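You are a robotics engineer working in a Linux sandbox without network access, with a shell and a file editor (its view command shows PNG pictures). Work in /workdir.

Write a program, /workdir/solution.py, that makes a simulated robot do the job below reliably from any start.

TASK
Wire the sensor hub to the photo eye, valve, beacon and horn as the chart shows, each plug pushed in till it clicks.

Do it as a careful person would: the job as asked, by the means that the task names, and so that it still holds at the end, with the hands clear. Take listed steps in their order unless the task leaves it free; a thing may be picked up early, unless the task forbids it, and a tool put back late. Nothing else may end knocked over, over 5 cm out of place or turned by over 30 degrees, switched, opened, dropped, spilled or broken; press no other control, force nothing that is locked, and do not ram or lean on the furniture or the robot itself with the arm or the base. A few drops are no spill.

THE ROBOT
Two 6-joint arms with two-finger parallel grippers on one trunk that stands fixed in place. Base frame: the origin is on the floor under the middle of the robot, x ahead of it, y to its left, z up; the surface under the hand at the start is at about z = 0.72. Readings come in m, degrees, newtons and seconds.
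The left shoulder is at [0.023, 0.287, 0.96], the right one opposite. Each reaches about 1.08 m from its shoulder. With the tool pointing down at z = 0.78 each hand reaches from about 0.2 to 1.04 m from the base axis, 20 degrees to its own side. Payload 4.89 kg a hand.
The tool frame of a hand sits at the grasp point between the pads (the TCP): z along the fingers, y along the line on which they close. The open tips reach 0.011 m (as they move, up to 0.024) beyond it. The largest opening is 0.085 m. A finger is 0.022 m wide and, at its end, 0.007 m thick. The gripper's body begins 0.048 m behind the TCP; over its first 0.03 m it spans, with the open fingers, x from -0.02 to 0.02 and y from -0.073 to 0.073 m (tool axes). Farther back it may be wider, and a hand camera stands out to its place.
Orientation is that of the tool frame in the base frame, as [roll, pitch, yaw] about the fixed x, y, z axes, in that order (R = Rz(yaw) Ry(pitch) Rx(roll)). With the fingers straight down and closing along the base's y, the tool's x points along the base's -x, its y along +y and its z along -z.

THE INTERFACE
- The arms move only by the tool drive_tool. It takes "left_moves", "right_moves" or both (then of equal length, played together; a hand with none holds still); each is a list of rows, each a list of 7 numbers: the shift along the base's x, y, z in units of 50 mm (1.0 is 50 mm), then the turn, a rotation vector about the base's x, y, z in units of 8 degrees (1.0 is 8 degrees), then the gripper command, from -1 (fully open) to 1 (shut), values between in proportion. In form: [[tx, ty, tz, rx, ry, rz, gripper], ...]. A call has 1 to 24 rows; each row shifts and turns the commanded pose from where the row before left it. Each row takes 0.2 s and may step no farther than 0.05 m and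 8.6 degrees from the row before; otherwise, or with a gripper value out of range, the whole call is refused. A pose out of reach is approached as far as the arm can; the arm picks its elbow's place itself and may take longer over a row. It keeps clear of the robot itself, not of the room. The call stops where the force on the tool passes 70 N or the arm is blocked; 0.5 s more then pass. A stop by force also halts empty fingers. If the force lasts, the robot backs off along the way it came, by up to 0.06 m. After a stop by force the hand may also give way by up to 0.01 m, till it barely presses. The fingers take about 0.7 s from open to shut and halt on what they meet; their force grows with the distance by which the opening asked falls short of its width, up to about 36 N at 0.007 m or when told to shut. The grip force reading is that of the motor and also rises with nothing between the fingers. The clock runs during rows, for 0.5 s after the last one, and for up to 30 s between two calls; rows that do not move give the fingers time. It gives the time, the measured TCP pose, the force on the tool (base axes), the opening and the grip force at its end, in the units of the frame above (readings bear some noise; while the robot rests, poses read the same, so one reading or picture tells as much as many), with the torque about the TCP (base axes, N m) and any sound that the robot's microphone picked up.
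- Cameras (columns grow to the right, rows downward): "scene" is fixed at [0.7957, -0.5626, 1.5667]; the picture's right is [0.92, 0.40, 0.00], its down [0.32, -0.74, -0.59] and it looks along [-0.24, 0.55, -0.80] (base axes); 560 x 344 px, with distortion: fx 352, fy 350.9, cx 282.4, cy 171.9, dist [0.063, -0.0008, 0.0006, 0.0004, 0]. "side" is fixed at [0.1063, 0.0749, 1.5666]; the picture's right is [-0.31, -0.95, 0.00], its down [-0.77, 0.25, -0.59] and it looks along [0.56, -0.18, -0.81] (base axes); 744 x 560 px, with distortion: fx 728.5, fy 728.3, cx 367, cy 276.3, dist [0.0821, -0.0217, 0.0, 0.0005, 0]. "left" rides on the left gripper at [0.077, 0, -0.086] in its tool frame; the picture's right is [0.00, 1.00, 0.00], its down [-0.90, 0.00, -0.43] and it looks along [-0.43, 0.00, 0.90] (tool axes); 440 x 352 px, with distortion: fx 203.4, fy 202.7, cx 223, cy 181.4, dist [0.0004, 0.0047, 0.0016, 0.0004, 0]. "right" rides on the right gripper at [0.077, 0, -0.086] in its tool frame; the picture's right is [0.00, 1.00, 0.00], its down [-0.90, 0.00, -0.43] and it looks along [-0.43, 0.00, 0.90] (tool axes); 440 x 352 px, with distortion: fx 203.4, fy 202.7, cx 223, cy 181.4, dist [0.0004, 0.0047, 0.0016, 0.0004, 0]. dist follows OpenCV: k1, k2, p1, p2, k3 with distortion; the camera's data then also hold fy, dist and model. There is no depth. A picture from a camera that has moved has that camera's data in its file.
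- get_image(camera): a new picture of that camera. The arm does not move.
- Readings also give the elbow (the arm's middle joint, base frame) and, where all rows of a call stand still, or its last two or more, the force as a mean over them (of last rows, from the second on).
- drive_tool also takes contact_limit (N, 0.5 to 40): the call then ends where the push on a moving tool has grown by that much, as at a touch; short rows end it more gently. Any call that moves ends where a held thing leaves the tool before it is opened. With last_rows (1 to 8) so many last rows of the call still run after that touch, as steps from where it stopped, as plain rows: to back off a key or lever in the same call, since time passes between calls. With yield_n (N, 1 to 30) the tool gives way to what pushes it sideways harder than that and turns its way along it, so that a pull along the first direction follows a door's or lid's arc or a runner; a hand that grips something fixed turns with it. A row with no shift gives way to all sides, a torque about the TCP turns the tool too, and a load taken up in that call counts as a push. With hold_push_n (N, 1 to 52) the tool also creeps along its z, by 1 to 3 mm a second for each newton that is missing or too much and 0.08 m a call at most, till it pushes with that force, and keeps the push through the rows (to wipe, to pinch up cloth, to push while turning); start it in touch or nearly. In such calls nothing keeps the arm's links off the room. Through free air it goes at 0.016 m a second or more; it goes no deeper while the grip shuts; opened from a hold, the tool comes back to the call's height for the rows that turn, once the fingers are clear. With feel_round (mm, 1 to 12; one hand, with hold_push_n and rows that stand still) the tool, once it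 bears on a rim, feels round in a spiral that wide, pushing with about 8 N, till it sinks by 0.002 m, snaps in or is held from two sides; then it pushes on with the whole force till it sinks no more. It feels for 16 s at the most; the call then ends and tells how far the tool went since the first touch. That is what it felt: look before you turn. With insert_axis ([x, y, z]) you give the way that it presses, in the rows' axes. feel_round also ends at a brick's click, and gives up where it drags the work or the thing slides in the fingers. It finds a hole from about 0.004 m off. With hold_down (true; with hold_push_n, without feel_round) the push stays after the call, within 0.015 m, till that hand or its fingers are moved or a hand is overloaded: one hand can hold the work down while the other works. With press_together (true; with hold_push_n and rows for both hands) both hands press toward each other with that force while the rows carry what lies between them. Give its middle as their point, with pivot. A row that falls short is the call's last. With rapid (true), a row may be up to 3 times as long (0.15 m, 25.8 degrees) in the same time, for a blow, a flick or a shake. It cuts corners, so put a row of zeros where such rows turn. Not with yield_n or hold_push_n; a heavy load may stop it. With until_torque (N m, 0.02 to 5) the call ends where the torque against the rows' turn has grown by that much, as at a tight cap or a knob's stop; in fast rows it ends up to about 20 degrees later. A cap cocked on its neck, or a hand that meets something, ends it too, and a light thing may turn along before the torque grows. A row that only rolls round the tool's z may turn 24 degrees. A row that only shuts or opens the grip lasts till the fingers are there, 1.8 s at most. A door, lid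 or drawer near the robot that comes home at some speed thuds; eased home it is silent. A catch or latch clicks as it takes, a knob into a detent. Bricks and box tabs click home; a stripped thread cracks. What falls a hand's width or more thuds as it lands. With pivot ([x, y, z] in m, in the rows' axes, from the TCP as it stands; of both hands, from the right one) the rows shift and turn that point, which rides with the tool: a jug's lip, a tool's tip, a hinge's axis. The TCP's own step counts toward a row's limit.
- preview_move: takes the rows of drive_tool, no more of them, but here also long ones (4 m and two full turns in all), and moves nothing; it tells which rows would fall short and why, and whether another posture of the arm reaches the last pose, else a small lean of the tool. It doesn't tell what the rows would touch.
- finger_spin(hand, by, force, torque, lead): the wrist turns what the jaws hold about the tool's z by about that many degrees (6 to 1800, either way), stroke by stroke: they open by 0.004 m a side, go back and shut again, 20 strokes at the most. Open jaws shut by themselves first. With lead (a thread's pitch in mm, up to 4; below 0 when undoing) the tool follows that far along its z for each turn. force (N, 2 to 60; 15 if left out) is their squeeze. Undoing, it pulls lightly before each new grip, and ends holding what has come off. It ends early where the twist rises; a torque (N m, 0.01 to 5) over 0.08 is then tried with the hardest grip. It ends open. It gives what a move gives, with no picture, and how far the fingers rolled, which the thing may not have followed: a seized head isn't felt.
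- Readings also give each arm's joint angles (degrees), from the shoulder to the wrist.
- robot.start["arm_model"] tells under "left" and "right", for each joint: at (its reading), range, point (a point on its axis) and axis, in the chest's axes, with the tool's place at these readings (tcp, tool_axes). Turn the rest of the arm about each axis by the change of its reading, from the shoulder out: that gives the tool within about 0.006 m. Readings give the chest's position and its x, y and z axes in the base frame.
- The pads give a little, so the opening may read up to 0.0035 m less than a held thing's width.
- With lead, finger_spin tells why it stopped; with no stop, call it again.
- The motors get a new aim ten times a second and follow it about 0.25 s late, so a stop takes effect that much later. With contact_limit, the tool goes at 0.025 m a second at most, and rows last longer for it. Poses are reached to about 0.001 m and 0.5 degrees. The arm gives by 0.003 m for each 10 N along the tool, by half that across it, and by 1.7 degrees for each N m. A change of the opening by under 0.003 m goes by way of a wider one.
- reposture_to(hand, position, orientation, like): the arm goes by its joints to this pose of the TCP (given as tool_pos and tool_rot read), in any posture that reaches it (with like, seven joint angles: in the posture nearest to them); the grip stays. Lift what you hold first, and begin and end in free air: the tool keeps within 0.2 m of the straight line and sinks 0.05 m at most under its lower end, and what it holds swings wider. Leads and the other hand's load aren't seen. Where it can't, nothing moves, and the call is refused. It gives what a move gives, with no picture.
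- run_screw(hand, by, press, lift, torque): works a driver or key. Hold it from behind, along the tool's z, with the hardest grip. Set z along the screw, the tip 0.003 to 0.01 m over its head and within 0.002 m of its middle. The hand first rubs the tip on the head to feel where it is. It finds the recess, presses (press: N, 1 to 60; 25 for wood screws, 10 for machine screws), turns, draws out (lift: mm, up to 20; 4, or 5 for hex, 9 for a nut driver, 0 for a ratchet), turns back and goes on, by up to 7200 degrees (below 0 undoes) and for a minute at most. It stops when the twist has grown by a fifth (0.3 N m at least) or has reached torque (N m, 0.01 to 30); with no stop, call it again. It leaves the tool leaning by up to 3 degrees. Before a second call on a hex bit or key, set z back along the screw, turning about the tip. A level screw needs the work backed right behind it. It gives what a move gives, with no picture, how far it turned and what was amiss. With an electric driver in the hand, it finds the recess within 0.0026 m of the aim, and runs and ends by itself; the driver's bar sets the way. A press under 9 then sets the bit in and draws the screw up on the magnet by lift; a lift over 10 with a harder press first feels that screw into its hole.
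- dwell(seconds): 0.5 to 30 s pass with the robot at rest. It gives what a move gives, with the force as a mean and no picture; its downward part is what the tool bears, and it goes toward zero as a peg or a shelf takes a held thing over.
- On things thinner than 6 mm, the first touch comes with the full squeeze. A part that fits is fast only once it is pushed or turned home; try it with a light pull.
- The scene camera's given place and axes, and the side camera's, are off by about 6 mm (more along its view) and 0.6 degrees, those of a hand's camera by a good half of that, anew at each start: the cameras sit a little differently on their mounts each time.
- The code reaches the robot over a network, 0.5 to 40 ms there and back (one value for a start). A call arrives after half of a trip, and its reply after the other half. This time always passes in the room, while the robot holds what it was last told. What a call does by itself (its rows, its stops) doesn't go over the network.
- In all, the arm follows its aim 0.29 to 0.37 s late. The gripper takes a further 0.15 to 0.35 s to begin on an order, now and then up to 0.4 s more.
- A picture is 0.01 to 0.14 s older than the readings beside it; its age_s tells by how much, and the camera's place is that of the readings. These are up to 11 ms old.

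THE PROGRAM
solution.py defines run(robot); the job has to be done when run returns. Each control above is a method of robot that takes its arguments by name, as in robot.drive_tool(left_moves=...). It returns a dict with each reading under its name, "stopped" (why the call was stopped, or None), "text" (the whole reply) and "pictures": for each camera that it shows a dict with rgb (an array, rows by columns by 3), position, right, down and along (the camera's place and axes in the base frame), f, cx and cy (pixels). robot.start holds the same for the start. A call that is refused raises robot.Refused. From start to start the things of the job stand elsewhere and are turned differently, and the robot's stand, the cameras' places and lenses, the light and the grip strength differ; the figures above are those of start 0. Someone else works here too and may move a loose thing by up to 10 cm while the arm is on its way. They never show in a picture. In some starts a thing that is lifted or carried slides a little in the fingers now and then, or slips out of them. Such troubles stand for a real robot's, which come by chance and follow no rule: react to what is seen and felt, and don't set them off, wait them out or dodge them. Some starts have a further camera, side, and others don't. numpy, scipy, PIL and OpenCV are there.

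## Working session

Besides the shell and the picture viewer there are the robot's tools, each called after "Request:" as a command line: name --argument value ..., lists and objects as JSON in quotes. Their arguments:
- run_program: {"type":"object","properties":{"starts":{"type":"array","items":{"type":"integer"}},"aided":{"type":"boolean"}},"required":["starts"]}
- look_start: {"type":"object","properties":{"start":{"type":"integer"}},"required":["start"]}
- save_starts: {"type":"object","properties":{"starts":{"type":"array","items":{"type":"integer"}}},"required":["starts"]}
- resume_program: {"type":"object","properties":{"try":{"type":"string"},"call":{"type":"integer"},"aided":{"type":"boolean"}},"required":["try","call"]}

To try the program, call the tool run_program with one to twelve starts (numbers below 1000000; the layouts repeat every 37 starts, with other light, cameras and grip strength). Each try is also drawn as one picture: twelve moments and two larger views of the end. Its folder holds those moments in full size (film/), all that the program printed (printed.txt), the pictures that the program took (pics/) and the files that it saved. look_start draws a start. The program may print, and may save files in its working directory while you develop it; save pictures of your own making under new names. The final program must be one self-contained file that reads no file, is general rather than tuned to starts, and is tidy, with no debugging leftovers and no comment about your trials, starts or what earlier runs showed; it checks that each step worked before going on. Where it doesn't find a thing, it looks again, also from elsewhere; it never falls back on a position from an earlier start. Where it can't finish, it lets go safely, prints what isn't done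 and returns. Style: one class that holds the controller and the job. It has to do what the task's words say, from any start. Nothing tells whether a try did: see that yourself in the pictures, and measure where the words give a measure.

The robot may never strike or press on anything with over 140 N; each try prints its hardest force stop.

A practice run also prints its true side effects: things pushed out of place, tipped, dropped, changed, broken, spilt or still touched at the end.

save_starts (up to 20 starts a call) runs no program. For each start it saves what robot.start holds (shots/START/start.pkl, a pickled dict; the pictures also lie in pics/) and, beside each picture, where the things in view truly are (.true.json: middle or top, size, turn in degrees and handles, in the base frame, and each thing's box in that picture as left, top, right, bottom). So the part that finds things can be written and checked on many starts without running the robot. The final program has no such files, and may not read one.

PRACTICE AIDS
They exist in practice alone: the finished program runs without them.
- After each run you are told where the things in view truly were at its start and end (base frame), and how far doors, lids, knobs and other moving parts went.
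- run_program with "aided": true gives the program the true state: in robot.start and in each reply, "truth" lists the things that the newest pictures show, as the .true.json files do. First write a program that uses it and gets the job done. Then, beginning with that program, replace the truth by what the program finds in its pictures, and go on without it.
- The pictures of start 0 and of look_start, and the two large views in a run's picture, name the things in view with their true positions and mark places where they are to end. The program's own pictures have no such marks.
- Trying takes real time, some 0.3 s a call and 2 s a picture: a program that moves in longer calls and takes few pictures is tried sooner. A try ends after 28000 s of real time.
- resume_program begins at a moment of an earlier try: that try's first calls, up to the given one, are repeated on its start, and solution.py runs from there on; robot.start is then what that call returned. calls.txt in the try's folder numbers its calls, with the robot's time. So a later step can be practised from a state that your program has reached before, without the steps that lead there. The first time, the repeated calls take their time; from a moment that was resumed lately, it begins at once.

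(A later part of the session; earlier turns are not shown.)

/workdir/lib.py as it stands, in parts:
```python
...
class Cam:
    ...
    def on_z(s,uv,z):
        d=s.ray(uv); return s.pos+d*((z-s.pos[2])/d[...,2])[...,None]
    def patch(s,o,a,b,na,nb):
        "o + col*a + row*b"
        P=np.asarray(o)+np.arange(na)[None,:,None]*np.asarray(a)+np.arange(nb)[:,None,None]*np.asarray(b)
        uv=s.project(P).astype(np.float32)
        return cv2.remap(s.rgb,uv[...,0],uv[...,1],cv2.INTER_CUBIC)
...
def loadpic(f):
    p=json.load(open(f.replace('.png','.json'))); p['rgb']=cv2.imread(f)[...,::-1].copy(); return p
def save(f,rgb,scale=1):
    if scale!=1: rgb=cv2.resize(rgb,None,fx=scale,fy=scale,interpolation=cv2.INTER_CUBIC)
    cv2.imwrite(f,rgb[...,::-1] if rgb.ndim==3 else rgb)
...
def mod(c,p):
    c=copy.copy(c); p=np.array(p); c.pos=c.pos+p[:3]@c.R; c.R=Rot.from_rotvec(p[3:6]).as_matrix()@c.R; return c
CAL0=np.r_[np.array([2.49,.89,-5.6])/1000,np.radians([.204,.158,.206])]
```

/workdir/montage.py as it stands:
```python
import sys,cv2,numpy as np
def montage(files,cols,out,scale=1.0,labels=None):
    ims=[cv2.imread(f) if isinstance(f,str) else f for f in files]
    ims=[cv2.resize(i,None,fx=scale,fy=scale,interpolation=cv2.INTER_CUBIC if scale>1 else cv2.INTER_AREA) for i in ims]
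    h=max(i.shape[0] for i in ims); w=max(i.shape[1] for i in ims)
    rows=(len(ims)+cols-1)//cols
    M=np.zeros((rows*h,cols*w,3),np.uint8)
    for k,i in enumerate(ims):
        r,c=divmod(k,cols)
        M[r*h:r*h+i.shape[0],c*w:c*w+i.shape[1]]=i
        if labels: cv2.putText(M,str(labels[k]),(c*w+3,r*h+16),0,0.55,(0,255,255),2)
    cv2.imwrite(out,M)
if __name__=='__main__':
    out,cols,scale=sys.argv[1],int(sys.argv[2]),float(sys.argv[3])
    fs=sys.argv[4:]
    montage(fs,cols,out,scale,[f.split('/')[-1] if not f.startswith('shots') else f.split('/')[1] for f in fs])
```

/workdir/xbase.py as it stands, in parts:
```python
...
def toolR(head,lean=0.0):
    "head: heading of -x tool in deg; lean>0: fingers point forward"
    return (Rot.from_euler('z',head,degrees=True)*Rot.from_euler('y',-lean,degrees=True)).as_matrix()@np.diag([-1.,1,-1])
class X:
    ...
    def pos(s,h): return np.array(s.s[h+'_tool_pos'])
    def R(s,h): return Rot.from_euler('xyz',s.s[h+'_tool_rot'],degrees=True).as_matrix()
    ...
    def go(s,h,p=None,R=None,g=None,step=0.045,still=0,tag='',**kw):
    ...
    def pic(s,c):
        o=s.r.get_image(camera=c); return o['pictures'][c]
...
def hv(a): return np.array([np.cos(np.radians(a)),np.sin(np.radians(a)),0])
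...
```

View /workdir/v/m1.png

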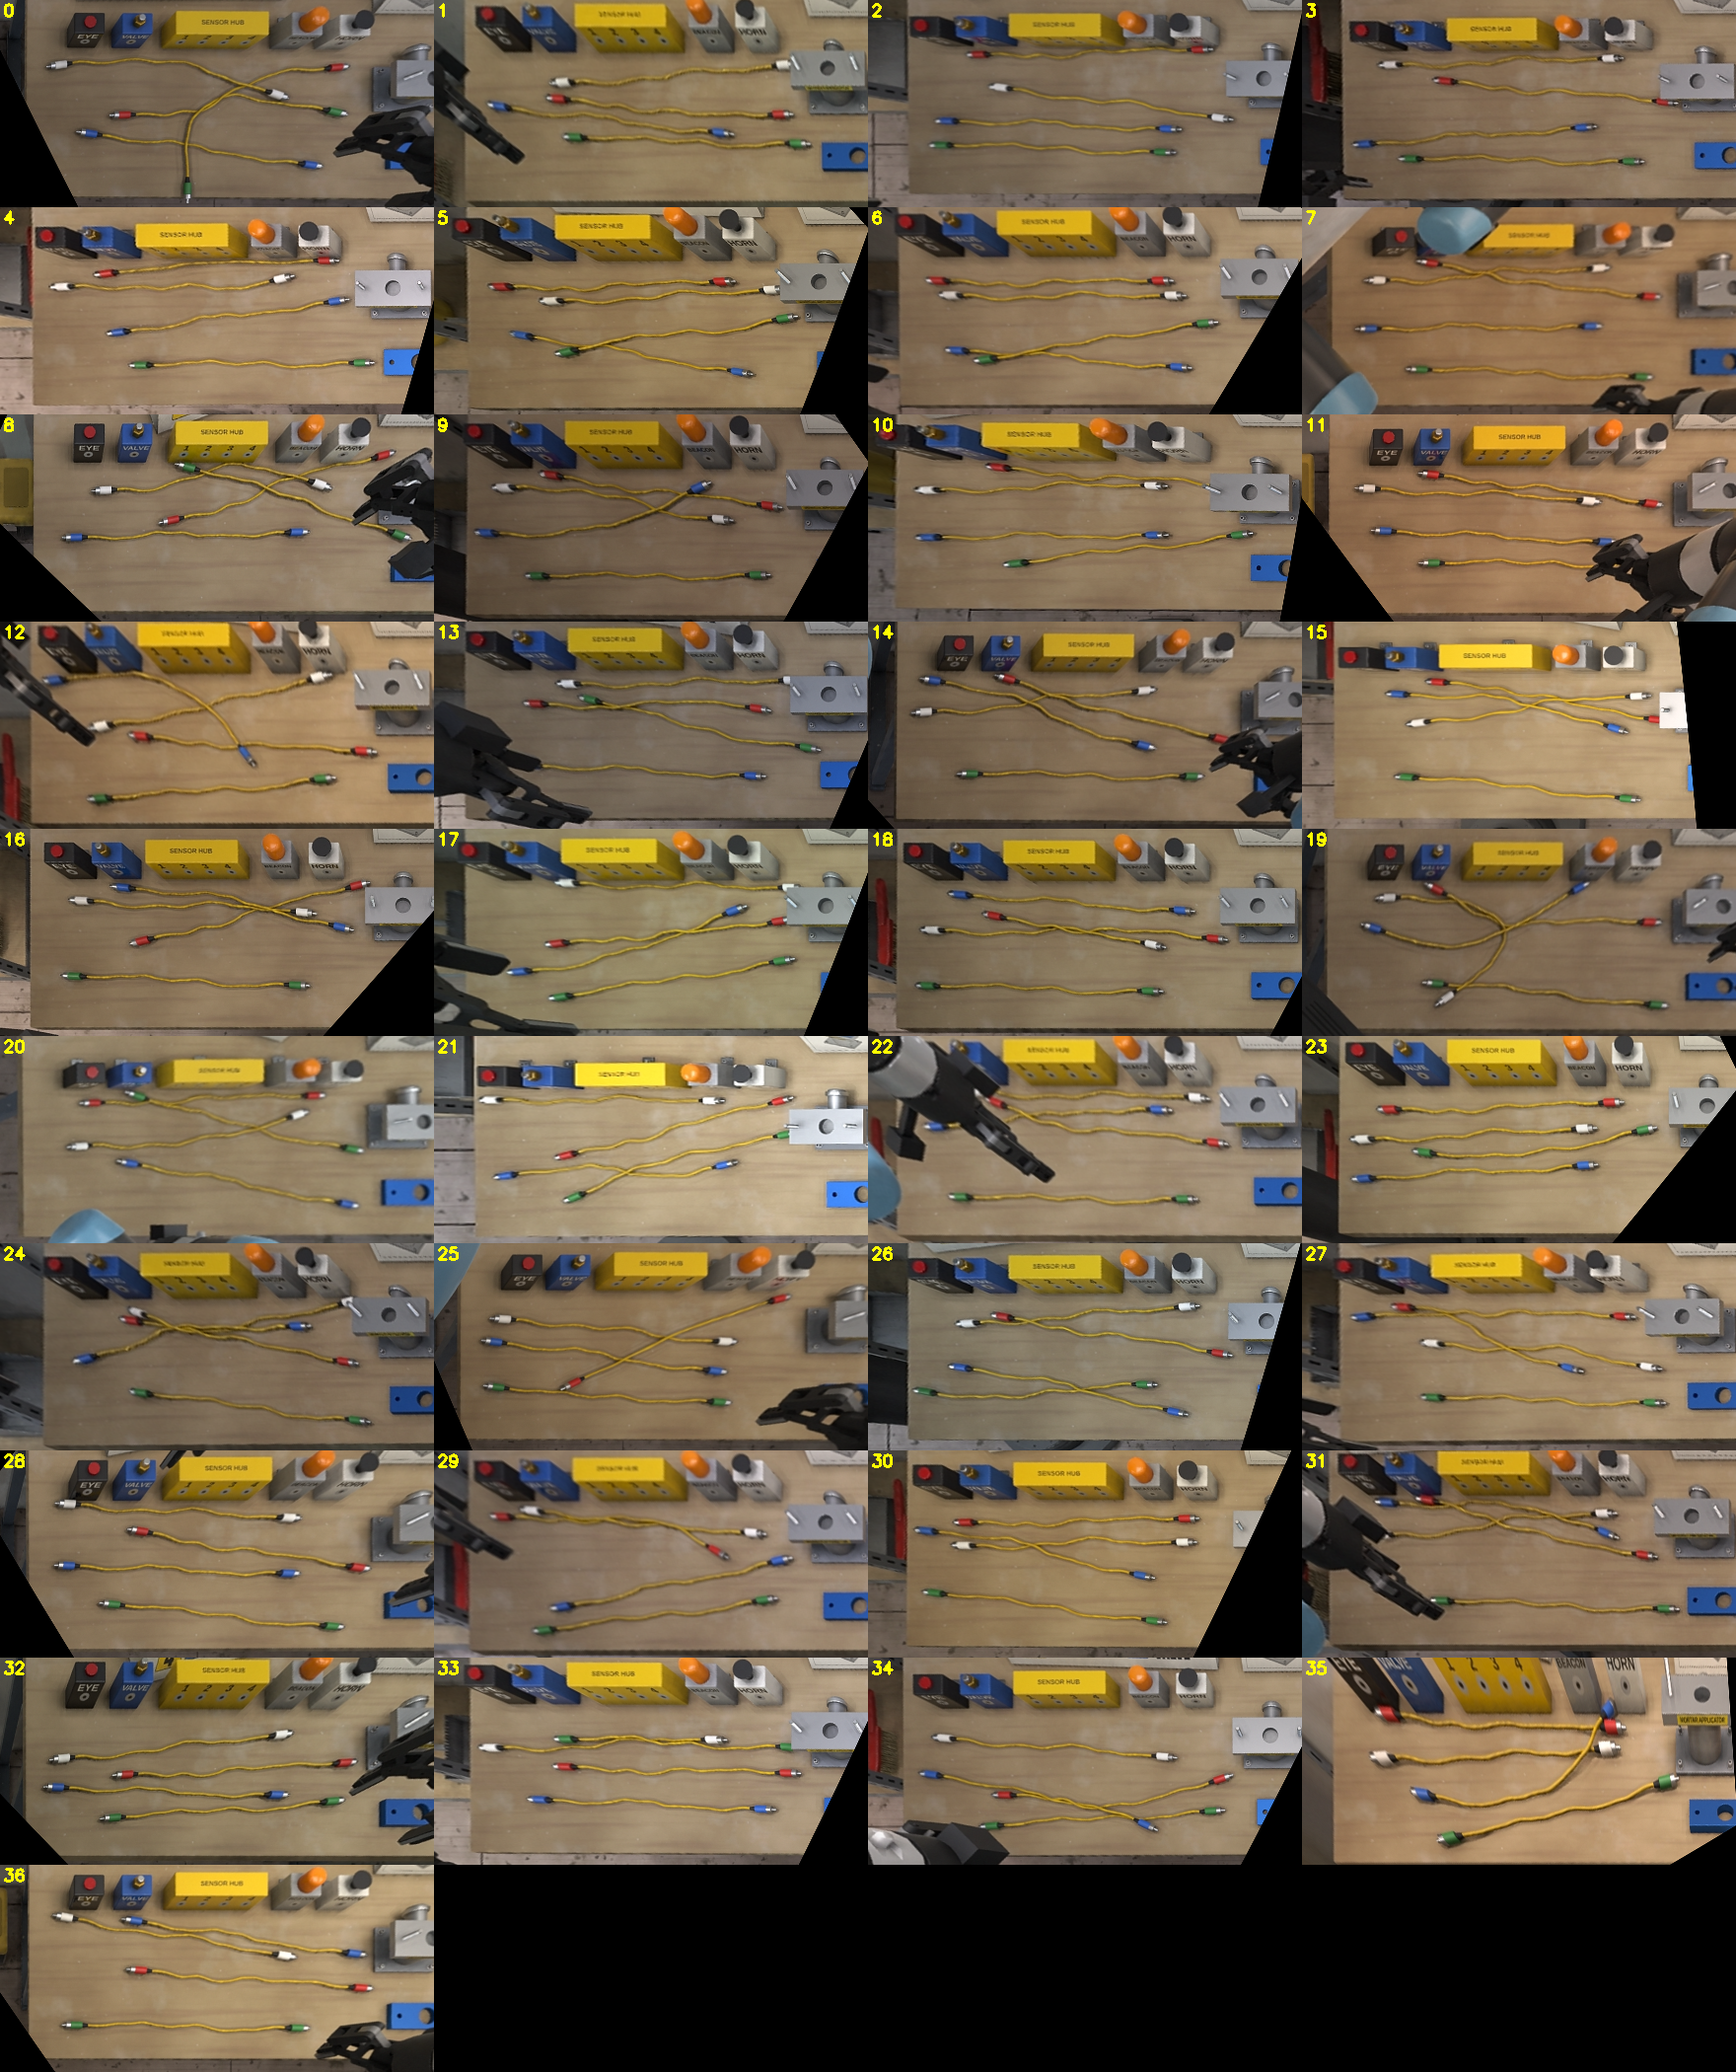

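```bash
cd /workdir; cat xbase.py > solution.py; cat >> solution.py <<'E'
def run(robot):
    x=X(robot); h='right'; x.g[h]=1.
    t0=time.time()
    O=np.array([.7168,.0088,.72]); n=hv(45); u=hv(-45)
    x.go(h,x.pos(h)+.002*n)
    x.go(h,g=0.45,still=2)
    x.go(h,x.pos(h)+.1*Z)
    x.go(h,O-.16*n+.22*Z,toolR(45,12),g=-1,still=2); x.pic(h)
    # outline of the hand
    x.go(h,[.44,-.035,1.08],toolR(-18,55),g=0.53,still=3); x.pic('side')
    x.go(h,None,toolR(-18,55)@Rot.from_euler('z',90,degrees=True).as_matrix(),still=3); x.pic('side')
    x.go(h,O-.16*n+.22*Z,toolR(45,0))
    # cable of the white lead, 100 mm behind its left plug
    x.go(h,O-.16*n+.22*Z-.2*u,toolR(45,0),g=-1,still=2); x.pic(h)
    print(time.time()-t0)
E
```

```text
(no output)
```

Request:
resume_program --try "004_start0" --call 48

```text
start 0: the program ran to its end; ended at 62 s after 12 calls; force stops 0; side effects: none; picture: runs/006_start0/film.png
truly, at the start (base frame, m): lead with red plugs middle [0.688, -0.087, 0.724]; red plug middle [0.503, 0.033, 0.727], turned -133.0 degrees; red plug middle [0.877, -0.202, 0.727], turned -130.0 degrees; lead with green plugs middle [0.662, -0.129, 0.725]; green plug middle [0.812, -0.264, 0.727], turned -149.0 degrees; green plug middle [0.49, -0.167, 0.727], turned -49.0 degrees; lead with white plugs middle [0.637, 0.034, 0.724]; white plug middle [0.483, 0.194, 0.727], turned 53.0 degrees; white plug middle [0.753, -0.157, 0.728], turned 13.0 degrees; lead with blue plugs middle [0.567, -0.125, 0.723]; blue plug middle [0.702, -0.304, 0.727], turned 55.0 degrees; blue plug middle [0.429, 0.053, 0.727], turned 25.0 degrees; wiring chart middle [0.819, 0.184, 0.853], turned -44.0 degrees
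truly, at the end (base frame, m): lead with red plugs middle [0.687, -0.09, 0.724]; red plug middle [0.502, 0.032, 0.727], turned -133.0 degrees; red plug middle [0.879, -0.203, 0.727], turned -125.0 degrees; lead with green plugs middle [0.661, -0.124, 0.725]; green plug middle [0.812, -0.263, 0.727], turned -153.0 degrees; green plug middle [0.473, -0.14, 0.727], turned -55.0 degrees; lead with white plugs middle [0.637, 0.033, 0.724]; white plug middle [0.482, 0.193, 0.727], turned 50.0 degrees; white plug middle [0.753, -0.157, 0.728], turned -63.0 degrees; lead with blue plugs middle [0.568, -0.067, 0.729]; blue plug middle [0.75, -0.046, 0.75], turned -20.0 degrees; blue plug middle [0.418, 0.073, 0.727], turned -149.0 degrees; wiring chart middle [0.819, 0.184, 0.853], turned -44.0 degrees
 t 44.0 [0.7474, -0.0492, 0.7685] [179.9, -0.8, -134.9] F [-14.7, -8.9, 3.8] T [-0.04, 0.16, 0.09] w 0.0144 36.5 stop None []
   err [-1.4142 -1.3142  0.    ]
 t 46.0 [0.7473, -0.0493, 0.7685] [179.9, -0.8, -135.0] F [0.8, 0.7, 0.0] T [0.02, 0.0, 0.0] w 0.0236 0.0 stop None []
 t 47.3 [0.7504, -0.0443, 0.8678] [-179.9, -0.3, -135.0] F [0.1, -0.3, 0.1] T [0.05, -0.01, -0.03] w 0.0236 0.0 stop None []
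   err [ 3.1  5.  -0.7]
 t 49.1 [0.603, -0.1044, 0.9402] [179.7, 12.2, -135.0] F [-0.5, -0.6, -0.3] T [0.02, -0.06, -0.04] w 0.0852 0.0 stop None []
   err [-0.6629 -0.0629  0.2   ]
 t 52.2 [0.4415, -0.0358, 1.0794] [179.6, 55.1, 161.4] F [-0.4, -0.4, -0.1] T [-0.03, 0.01, 0.01] w 0.0204 0.0 stop None []
   err [ 1.5 -0.8 -0.6]
 t 55.7 [0.4411, -0.0362, 1.0796] [125.2, 0.0, 72.2] F [0.1, 0.4, 0.4] T [0.01, -0.01, 0.0] w 0.0204 0.0 stop None []
 t 60.2 [0.6041, -0.1049, 0.9411] [179.7, 0.0, -134.8] F [-0.3, 0.2, -0.3] T [-0.02, 0.02, 0.01] w 0.0204 0.1 stop None []
   err [ 0.4371 -0.5629  1.1   ]
 t 62.2 [0.4648, 0.038, 0.9383] [-179.8, -0.2, -135.0] F [0.5, 0.1, -0.3] T [0.0, -0.01, -0.01] w 0.0852 0.1 stop None []
   err [ 2.5584  0.9157 -1.7   ]
18.279617071151733
```

```bash
cd /workdir; d=$(ls -d runs/* | tail -1); ls $d/pics; cut -c1-200 $d/printed.txt; cat $d/calls.txt | tail -12
```

```text
058_side.json
058_side.png
064_right.json
064_right.png
066_side.json
066_side.png
069_side.json
069_side.png
073_right.json
073_right.png
 t 44.0 [0.7474, -0.0492, 0.7685] [179.9, -0.8, -134.9] F [-14.7, -8.9, 3.8] T [-0.04, 0.16, 0.09] w 0.0144 36.5 stop None []
   err [-1.4142 -1.3142  0.    ]
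 t 46.0 [0.7473, -0.0493, 0.7685] [179.9, -0.8, -135.0] F [0.8, 0.7, 0.0] T [0.02, 0.0, 0.0] w 0.0236 0.0 stop None []
 t 47.3 [0.7504, -0.0443, 0.8678] [-179.9, -0.3, -135.0] F [0.1, -0.3, 0.1] T [0.05, -0.01, -0.03] w 0.0236 0.0 stop None []
   err [ 3.1  5.  -0.7]
 t 49.1 [0.603, -0.1044, 0.9402] [179.7, 12.2, -135.0] F [-0.5, -0.6, -0.3] T [0.02, -0.06, -0.04] w 0.0852 0.0 stop None []
   err [-0.6629 -0.0629  0.2   ]
 t 52.2 [0.4415, -0.0358, 1.0794] [179.6, 55.1, 161.4] F [-0.4, -0.4, -0.1] T [-0.03, 0.01, 0.01] w 0.0204 0.0 stop None []
   err [ 1.5 -0.8 -0.6]
 t 55.7 [0.4411, -0.0362, 1.0796] [125.2, 0.0, 72.2] F [0.1, 0.4, 0.4] T [0.01, -0.01, 0.0] w 0.0204 0.0 stop None []
 t 60.2 [0.6041, -0.1049, 0.9411] [179.7, 0.0, -134.8] F [-0.3, 0.2, -0.3] T [-0.02, 0.02, 0.01] w 0.0204 0.1 stop None []
   err [ 0.4371 -0.5629  1.1   ]
 t 62.2 [0.4648, 0.038, 0.9383] [-179.8, -0.2, -135.0] F [0.5, 0.1, -0.3] T [0.0, -0.01, -0.01] w 0.0852 0.1 stop None []
   err [ 2.5584  0.9157 -1.7   ]
18.279617071151733
49 44.0 s drive_tool
50 46.0 s drive_tool
51 47.3 s drive_tool
52 49.1 s drive_tool
53 49.1 s get_image
54 52.2 s drive_tool
55 52.2 s get_image
56 55.7 s drive_tool
57 55.7 s get_image
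58 60.2 s drive_tool
59 62.2 s drive_tool
60 62.3 s get_image
```

```bash
cd /workdir; python3 - <<'E'
from lib import *
from montage import montage
ims=[]
for k,pos,rot,ax in [('066',[0.4415,-0.0358,1.0794],[179.6,55.1,161.4],1),('069',[0.4411,-0.0362,1.0796],[125.2,0.0,72.2],0)]:
    c=Cam(loadpic(f'runs/006_start0/pics/{k}_side.png')); R=Rot.from_euler('xyz',rot,degrees=True).as_matrix()
    r=.0003
    im=c.patch(np.array(pos)-.12*R[:,ax]-.18*R[:,2],R[:,ax]*r,R[:,2]*r,800,750)
    im=(255*(im/255.)**.55).astype(np.uint8)
    for a in range(-120,121,20):
        x=int((a+120)/.3); cv2.line(im,(x,0),(x,750),(0,255,0) if a else (255,0,0)); cv2.putText(im,str(a),(x+2,745),0,.45,(255,255,0))
    for a in range(-180,50,20):
        y=int((a+180)/.3); cv2.line(im,(0,y),(800,y),(0,255,0) if a else (255,0,0)); cv2.putText(im,str(a),(2,y-2),0,.45,(255,255,0))
    ims.append(im)
top=np.hstack(ims)
b=np.hstack([cv2.resize(loadpic(f'runs/006_start0/pics/{k}_right.png')['rgb'],(800,640)) for k in ('064','073')])
save('v/z.png',np.vstack([top,b]))
E
```

```text
(no output)
```

View /workdir/v/z.png

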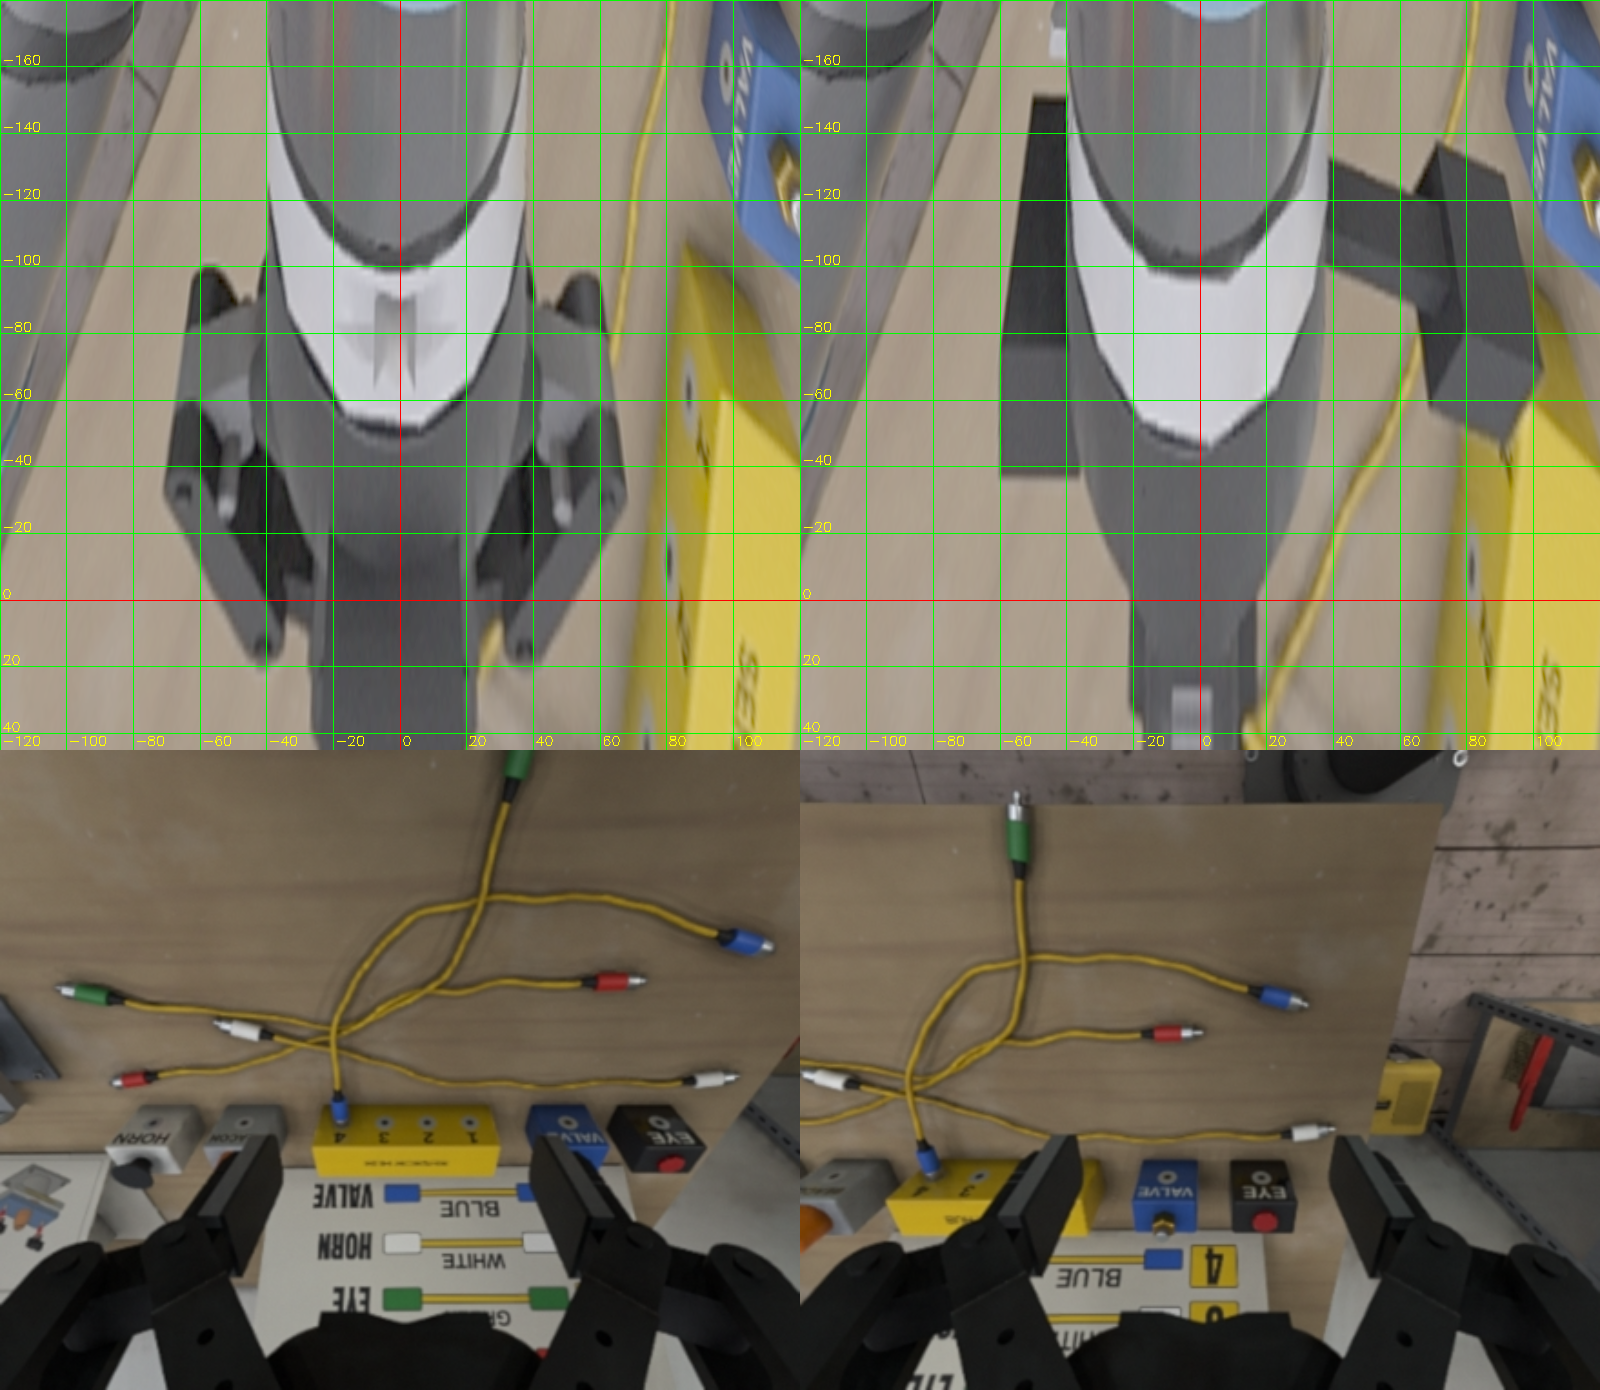

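```bash
cd /workdir; python3 - <<'E'
from lib import *
CAL0[0]=0
c=mod(Cam(loadpic('runs/006_start0/pics/073_right.png')),CAL0)
f=lambda x,y:np.array([(x-800+.5)*440/800-.5,(y-750+.5)*440/800-.5])
for p in [(1175,1034),(1140,1035),(1100,1036),(1060,1042),(1030,1044),(1270,1135),(1200,1139),(1130,1139)]: print(p,c.on_z(f(*p),.7225))
E
cat xbase.py > solution.py; cat >> solution.py <<'E'
def run(robot):
    x=X(robot); h='right'; x.g[h]=-1.
    O=np.array([.7168,.0088,.72]); n=hv(45); u=hv(-45)
    x.go(h,[.46,-.04,1.06],toolR(-18,0),g=0.53)
    x.go(h,[.46,-.04,1.06],toolR(-18,-54),g=0.53,still=3); x.pic('side')
    x.go(h,None,toolR(-18,-54)@Rot.from_euler('z',-90,degrees=True).as_matrix(),still=3); x.pic('side')
    x.go(h,[.46,-.04,1.06],toolR(45,0))
    P=np.array([.575,-.0440,.744])
    x.go(h,P+.1*Z,toolR(130,0))
    x.go(h,P+.02*Z,toolR(130,0),still=2); x.pic(h)
    x.go(h,P-.004*Z,contact_limit=3); x.pic(h)
    x.go(h,g=1); x.pic(h)
    for z in (.02,.04,.06,.09):
        x.go(h,P+z*Z,step=.02,still=2); x.pic('side'); x.pic('scene')
        print('TRUTH',[t for t in x.s['truth'] if t['name']=='red plug'], [t for t in robot.get_image(camera='side')['truth'] if t['name']=='red plug'])
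E
```

```text
(1175, 1034) [0.5017 0.0338 0.7225]
(1140, 1035) [0.524  0.0129 0.7225]
(1100, 1036) [ 0.5496 -0.0111  0.7225]
(1060, 1042) [ 0.579  -0.0326  0.7225]
(1030, 1044) [ 0.5994 -0.0502  0.7225]
(1270, 1135) [0.5116 0.1717 0.7225]
(1200, 1139) [0.5643 0.1264 0.7225]
(1130, 1139) [0.6141 0.0773 0.7225]
```

```bash
cd /workdir; sed -i 's/P=np.array(\[.575,-.0440,.744\])/P=np.array([.575,-.030,.744])/; s/toolR(130,0)/toolR(143,0)/g' solution.py
```

```text
(no output)
```

Request:
resume_program --try "006_start0" --call 60 --aided true

```text
start 0: the program ran to its end; ended at 87 s after 29 calls; force stops 0; side effects: sh red lead is still touched; picture: runs/007_start0/film.png
truly, at the start (base frame, m): lead with red plugs middle [0.688, -0.087, 0.724]; red plug middle [0.503, 0.033, 0.727], turned -133.0 degrees; red plug middle [0.877, -0.202, 0.727], turned -130.0 degrees; lead with green plugs middle [0.662, -0.129, 0.725]; green plug middle [0.812, -0.264, 0.727], turned -149.0 degrees; green plug middle [0.49, -0.167, 0.727], turned -49.0 degrees; lead with white plugs middle [0.637, 0.034, 0.724]; white plug middle [0.483, 0.194, 0.727], turned 53.0 degrees; white plug middle [0.753, -0.157, 0.728], turned 13.0 degrees; lead with blue plugs middle [0.567, -0.125, 0.723]; blue plug middle [0.702, -0.304, 0.727], turned 55.0 degrees; blue plug middle [0.429, 0.053, 0.727], turned 25.0 degrees; wiring chart middle [0.819, 0.184, 0.853], turned -44.0 degrees
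truly, at the end (base frame, m): lead with red plugs middle [0.673, -0.089, 0.761]; red plug middle [0.515, 0.018, 0.764], turned -131.0 degrees; red plug middle [0.859, -0.197, 0.728], turned -119.0 degrees; lead with green plugs middle [0.65, -0.119, 0.749]; green plug middle [0.812, -0.244, 0.727], turned 39.0 degrees; green plug middle [0.464, -0.131, 0.732], turned 134.0 degrees; lead with white plugs middle [0.636, 0.033, 0.724]; white plug middle [0.482, 0.193, 0.727], turned 52.0 degrees; white plug middle [0.75, -0.158, 0.728], turned -14.0 degrees; lead with blue plugs middle [0.567, -0.067, 0.731]; blue plug middle [0.75, -0.046, 0.75], turned -31.0 degrees; blue plug middle [0.418, 0.073, 0.727], turned -151.0 degrees; wiring chart middle [0.819, 0.184, 0.853], turned -44.0 degrees
90, 'foot_top_z': [0.719, 0.736]}] [{'name': 'red plug', 'centre': [0.499, 0.026, 0.732], 'size': [0.014, 0.014, 0.054], 'yaw': -130.0, 'tilt': 75, 'foot_top_z': [0.717, 0.747]}, {'name': 'red plug', 'centre': [0.875, -0.209, 0.727], 'size': [0.014, 0.014, 0.054], 'yaw': -126.0, 'tilt': 90, 'foot_top_z': [0.719, 0.736]}]
 t 83.5 [0.5749, -0.0289, 0.7828] [-179.7, -0.1, -37.0] F [0.1, -0.2, 0.0] T [-0.02, 0.04, 0.02] w 0.004 36.0 stop None []
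   err [-0.1  1.1 -1.2]
TRUTH [{'name': 'red plug', 'centre': [0.503, 0.025, 0.735], 'size': [0.014, 0.014, 0.054], 'yaw': -130.0, 'tilt': 60, 'foot_top_z': [0.715, 0.755]}, {'name': 'red plug', 'centre': [0.873, -0.208, 0.727], 'size': [0.014, 0.014, 0.054], 'yaw': -124.0, 'tilt': 90, 'foot_top_z': [0.72, 0.735]}] [{'name': 'red plug', 'centre': [0.503, 0.025, 0.735], 'size': [0.014, 0.014, 0.054], 'yaw': -130.0, 'tilt': 60, 'foot_top_z': [0.715, 0.755]}, {'name': 'red plug', 'centre': [0.873, -0.208, 0.727], 'size': [0.014, 0.014, 0.054], 'yaw': -124.0, 'tilt': 90, 'foot_top_z': [0.72, 0.735]}]
 t 85.2 [0.5748, -0.0313, 0.8036] [-179.7, -0.1, -37.0] F [-0.5, -0.5, -0.5] T [0.02, -0.03, 0.02] w 0.004 35.2 stop None []
   err [-0.2 -1.3 -0.4]
TRUTH [{'name': 'red plug', 'centre': [0.51, 0.018, 0.74], 'size': [0.014, 0.014, 0.054], 'yaw': -130.0, 'tilt': 44, 'foot_top_z': [0.716, 0.764]}, {'name': 'red plug', 'centre': [0.87, -0.205, 0.728], 'size': [0.014, 0.014, 0.054], 'yaw': -121.0, 'tilt': 91, 'foot_top_z': [0.72, 0.736]}] [{'name': 'red plug', 'centre': [0.51, 0.018, 0.74], 'size': [0.014, 0.014, 0.054], 'yaw': -130.0, 'tilt': 44, 'foot_top_z': [0.716, 0.764]}, {'name': 'red plug', 'centre': [0.87, -0.205, 0.728], 'size': [0.014, 0.014, 0.054], 'yaw': -121.0, 'tilt': 91, 'foot_top_z': [0.72, 0.736]}]
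 t 86.8 [0.5747, -0.0291, 0.8346] [-179.7, -0.1, -37.0] F [-0.5, -1.0, -1.0] T [0.01, 0.03, 0.0] w 0.004 35.6 stop None []
   err [-0.3  0.9  0.6]
TRUTH [{'name': 'red plug', 'centre': [0.515, 0.017, 0.764], 'size': [0.014, 0.014, 0.054], 'yaw': -131.0, 'tilt': 36, 'foot_top_z': [0.738, 0.79]}, {'name': 'red plug', 'centre': [0.859, -0.197, 0.728], 'size': [0.014, 0.014, 0.054], 'yaw': -119.0, 'tilt': 94, 'foot_top_z': [0.719, 0.737]}] [{'name': 'red plug', 'centre': [0.515, 0.018, 0.764], 'size': [0.014, 0.014, 0.054], 'yaw': -131.0, 'tilt': 36, 'foot_top_z': [0.738, 0.79]}, {'name': 'red plug', 'centre': [0.859, -0.197, 0.728], 'size': [0.014, 0.014, 0.054], 'yaw': -119.0, 'tilt': 94, 'foot_top_z': [0.719, 0.737]}]
```

```bash
cd /workdir; grep -v -E "TRUTH|err" runs/007_start0/printed.txt | cut -c1-160; ls runs/007_start0/pics | grep png | tr '\n' ' '
```

```text
 t 64.5 [0.4593, -0.0415, 1.0617] [179.9, -0.2, 162.0] F [-0.4, 0.3, -0.3] T [-0.03, 0.01, -0.01] w 0.0196 0.0 stop None []
 t 67.1 [0.4602, -0.0394, 1.0609] [179.8, -53.7, 162.2] F [-0.5, -0.3, 0.7] T [-0.01, -0.02, 0.0] w 0.0196 0.2 stop None []
 t 70.6 [0.4598, -0.0396, 1.0601] [126.1, 0.1, -107.9] F [-0.4, 0.2, 0.5] T [0.0, 0.02, -0.01] w 0.0196 0.0 stop None []
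 t 73.0 [0.4603, -0.0394, 1.0603] [-180.0, -0.1, -135.4] F [-0.3, -0.1, -0.1] T [-0.02, 0.01, 0.02] w 0.0196 0.1 stop None []
 t 76.1 [0.5746, -0.0317, 0.8439] [179.8, 0.2, -36.9] F [-1.0, 0.5, -0.4] T [-0.01, -0.01, 0.02] w 0.0196 0.1 stop None []
 t 77.5 [0.5744, -0.0297, 0.7644] [-179.7, -0.1, -37.0] F [0.0, 0.5, -0.3] T [-0.03, 0.02, 0.01] w 0.0196 0.0 stop None []
 t 79.3 [0.5755, -0.0292, 0.7443] [-179.7, -0.1, -37.0] F [0.0, -0.1, 0.3] T [-0.02, 0.02, 0.01] w 0.0196 0.1 stop stopped in row 1 (right hand): the force on t
 t 80.8 [0.5753, -0.0291, 0.7443] [-179.7, -0.1, -37.0] F [1.2, 0.6, 1.9] T [0.01, -0.01, -0.01] w 0.004 36.2 stop None []
 t 82.1 [0.5754, -0.0297, 0.7649] [-179.7, -0.1, -37.0] F [-0.5, 0.1, -0.2] T [0.01, 0.01, 0.0] w 0.004 35.4 stop None []
 t 83.5 [0.5749, -0.0289, 0.7828] [-179.7, -0.1, -37.0] F [0.1, -0.2, 0.0] T [-0.02, 0.04, 0.02] w 0.004 36.0 stop None []
 t 85.2 [0.5748, -0.0313, 0.8036] [-179.7, -0.1, -37.0] F [-0.5, -0.5, -0.5] T [0.02, -0.03, 0.02] w 0.004 35.2 stop None []
 t 86.8 [0.5747, -0.0291, 0.8346] [-179.7, -0.1, -37.0] F [-0.5, -1.0, -1.0] T [0.01, 0.03, 0.0] w 0.004 35.6 stop None []
075_right.png 078_side.png 081_side.png 086_right.png 088_right.png 090_right.png 093_side.png 094_scene.png 095_side.png 097_side.png 098_scene.png 099_side.png 101_side.png 102_scene.png 103_side.png 105_side.png 106_scene.png 107_side.png 
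```

```bash
cd /workdir; python3 - <<'E'
from lib import *
from montage import montage
ims=[]
for k,pos,rot,ax in [('078',[0.4602,-0.0394,1.0609],[179.8,-53.7,162.2],1),('081',[0.4598,-0.0396,1.0601],[126.1,0.1,-107.9],0)]:
    c=Cam(loadpic(f'runs/007_start0/pics/{k}_side.png')); R=Rot.from_euler('xyz',rot,degrees=True).as_matrix()
    r=.0003
    im=c.patch(np.array(pos)-.12*R[:,ax]-.18*R[:,2],R[:,ax]*r,R[:,2]*r,800,750)
    im=(255*(im/255.)**.55).astype(np.uint8)
    for a in range(-120,121,20):
        x=int((a+120)/.3); cv2.line(im,(x,0),(x,750),(0,255,0) if a else (255,0,0)); cv2.putText(im,str(a),(x+2,745),0,.45,(255,255,0))
    for a in range(-180,50,20):
        y=int((a+180)/.3); cv2.line(im,(0,y),(800,y),(0,255,0) if a else (255,0,0)); cv2.putText(im,str(a),(2,y-2),0,.45,(255,255,0))
    ims.append(im)
top=np.hstack(ims)
b=np.hstack([cv2.resize(loadpic(f'runs/007_start0/pics/{k}_side.png')['rgb'][130:530,180:580],(533,533)) for k in ('093','101','105')])
save('v/z.png',np.vstack([top[:,:1599],b]))
E
```

```text
(no output)
```

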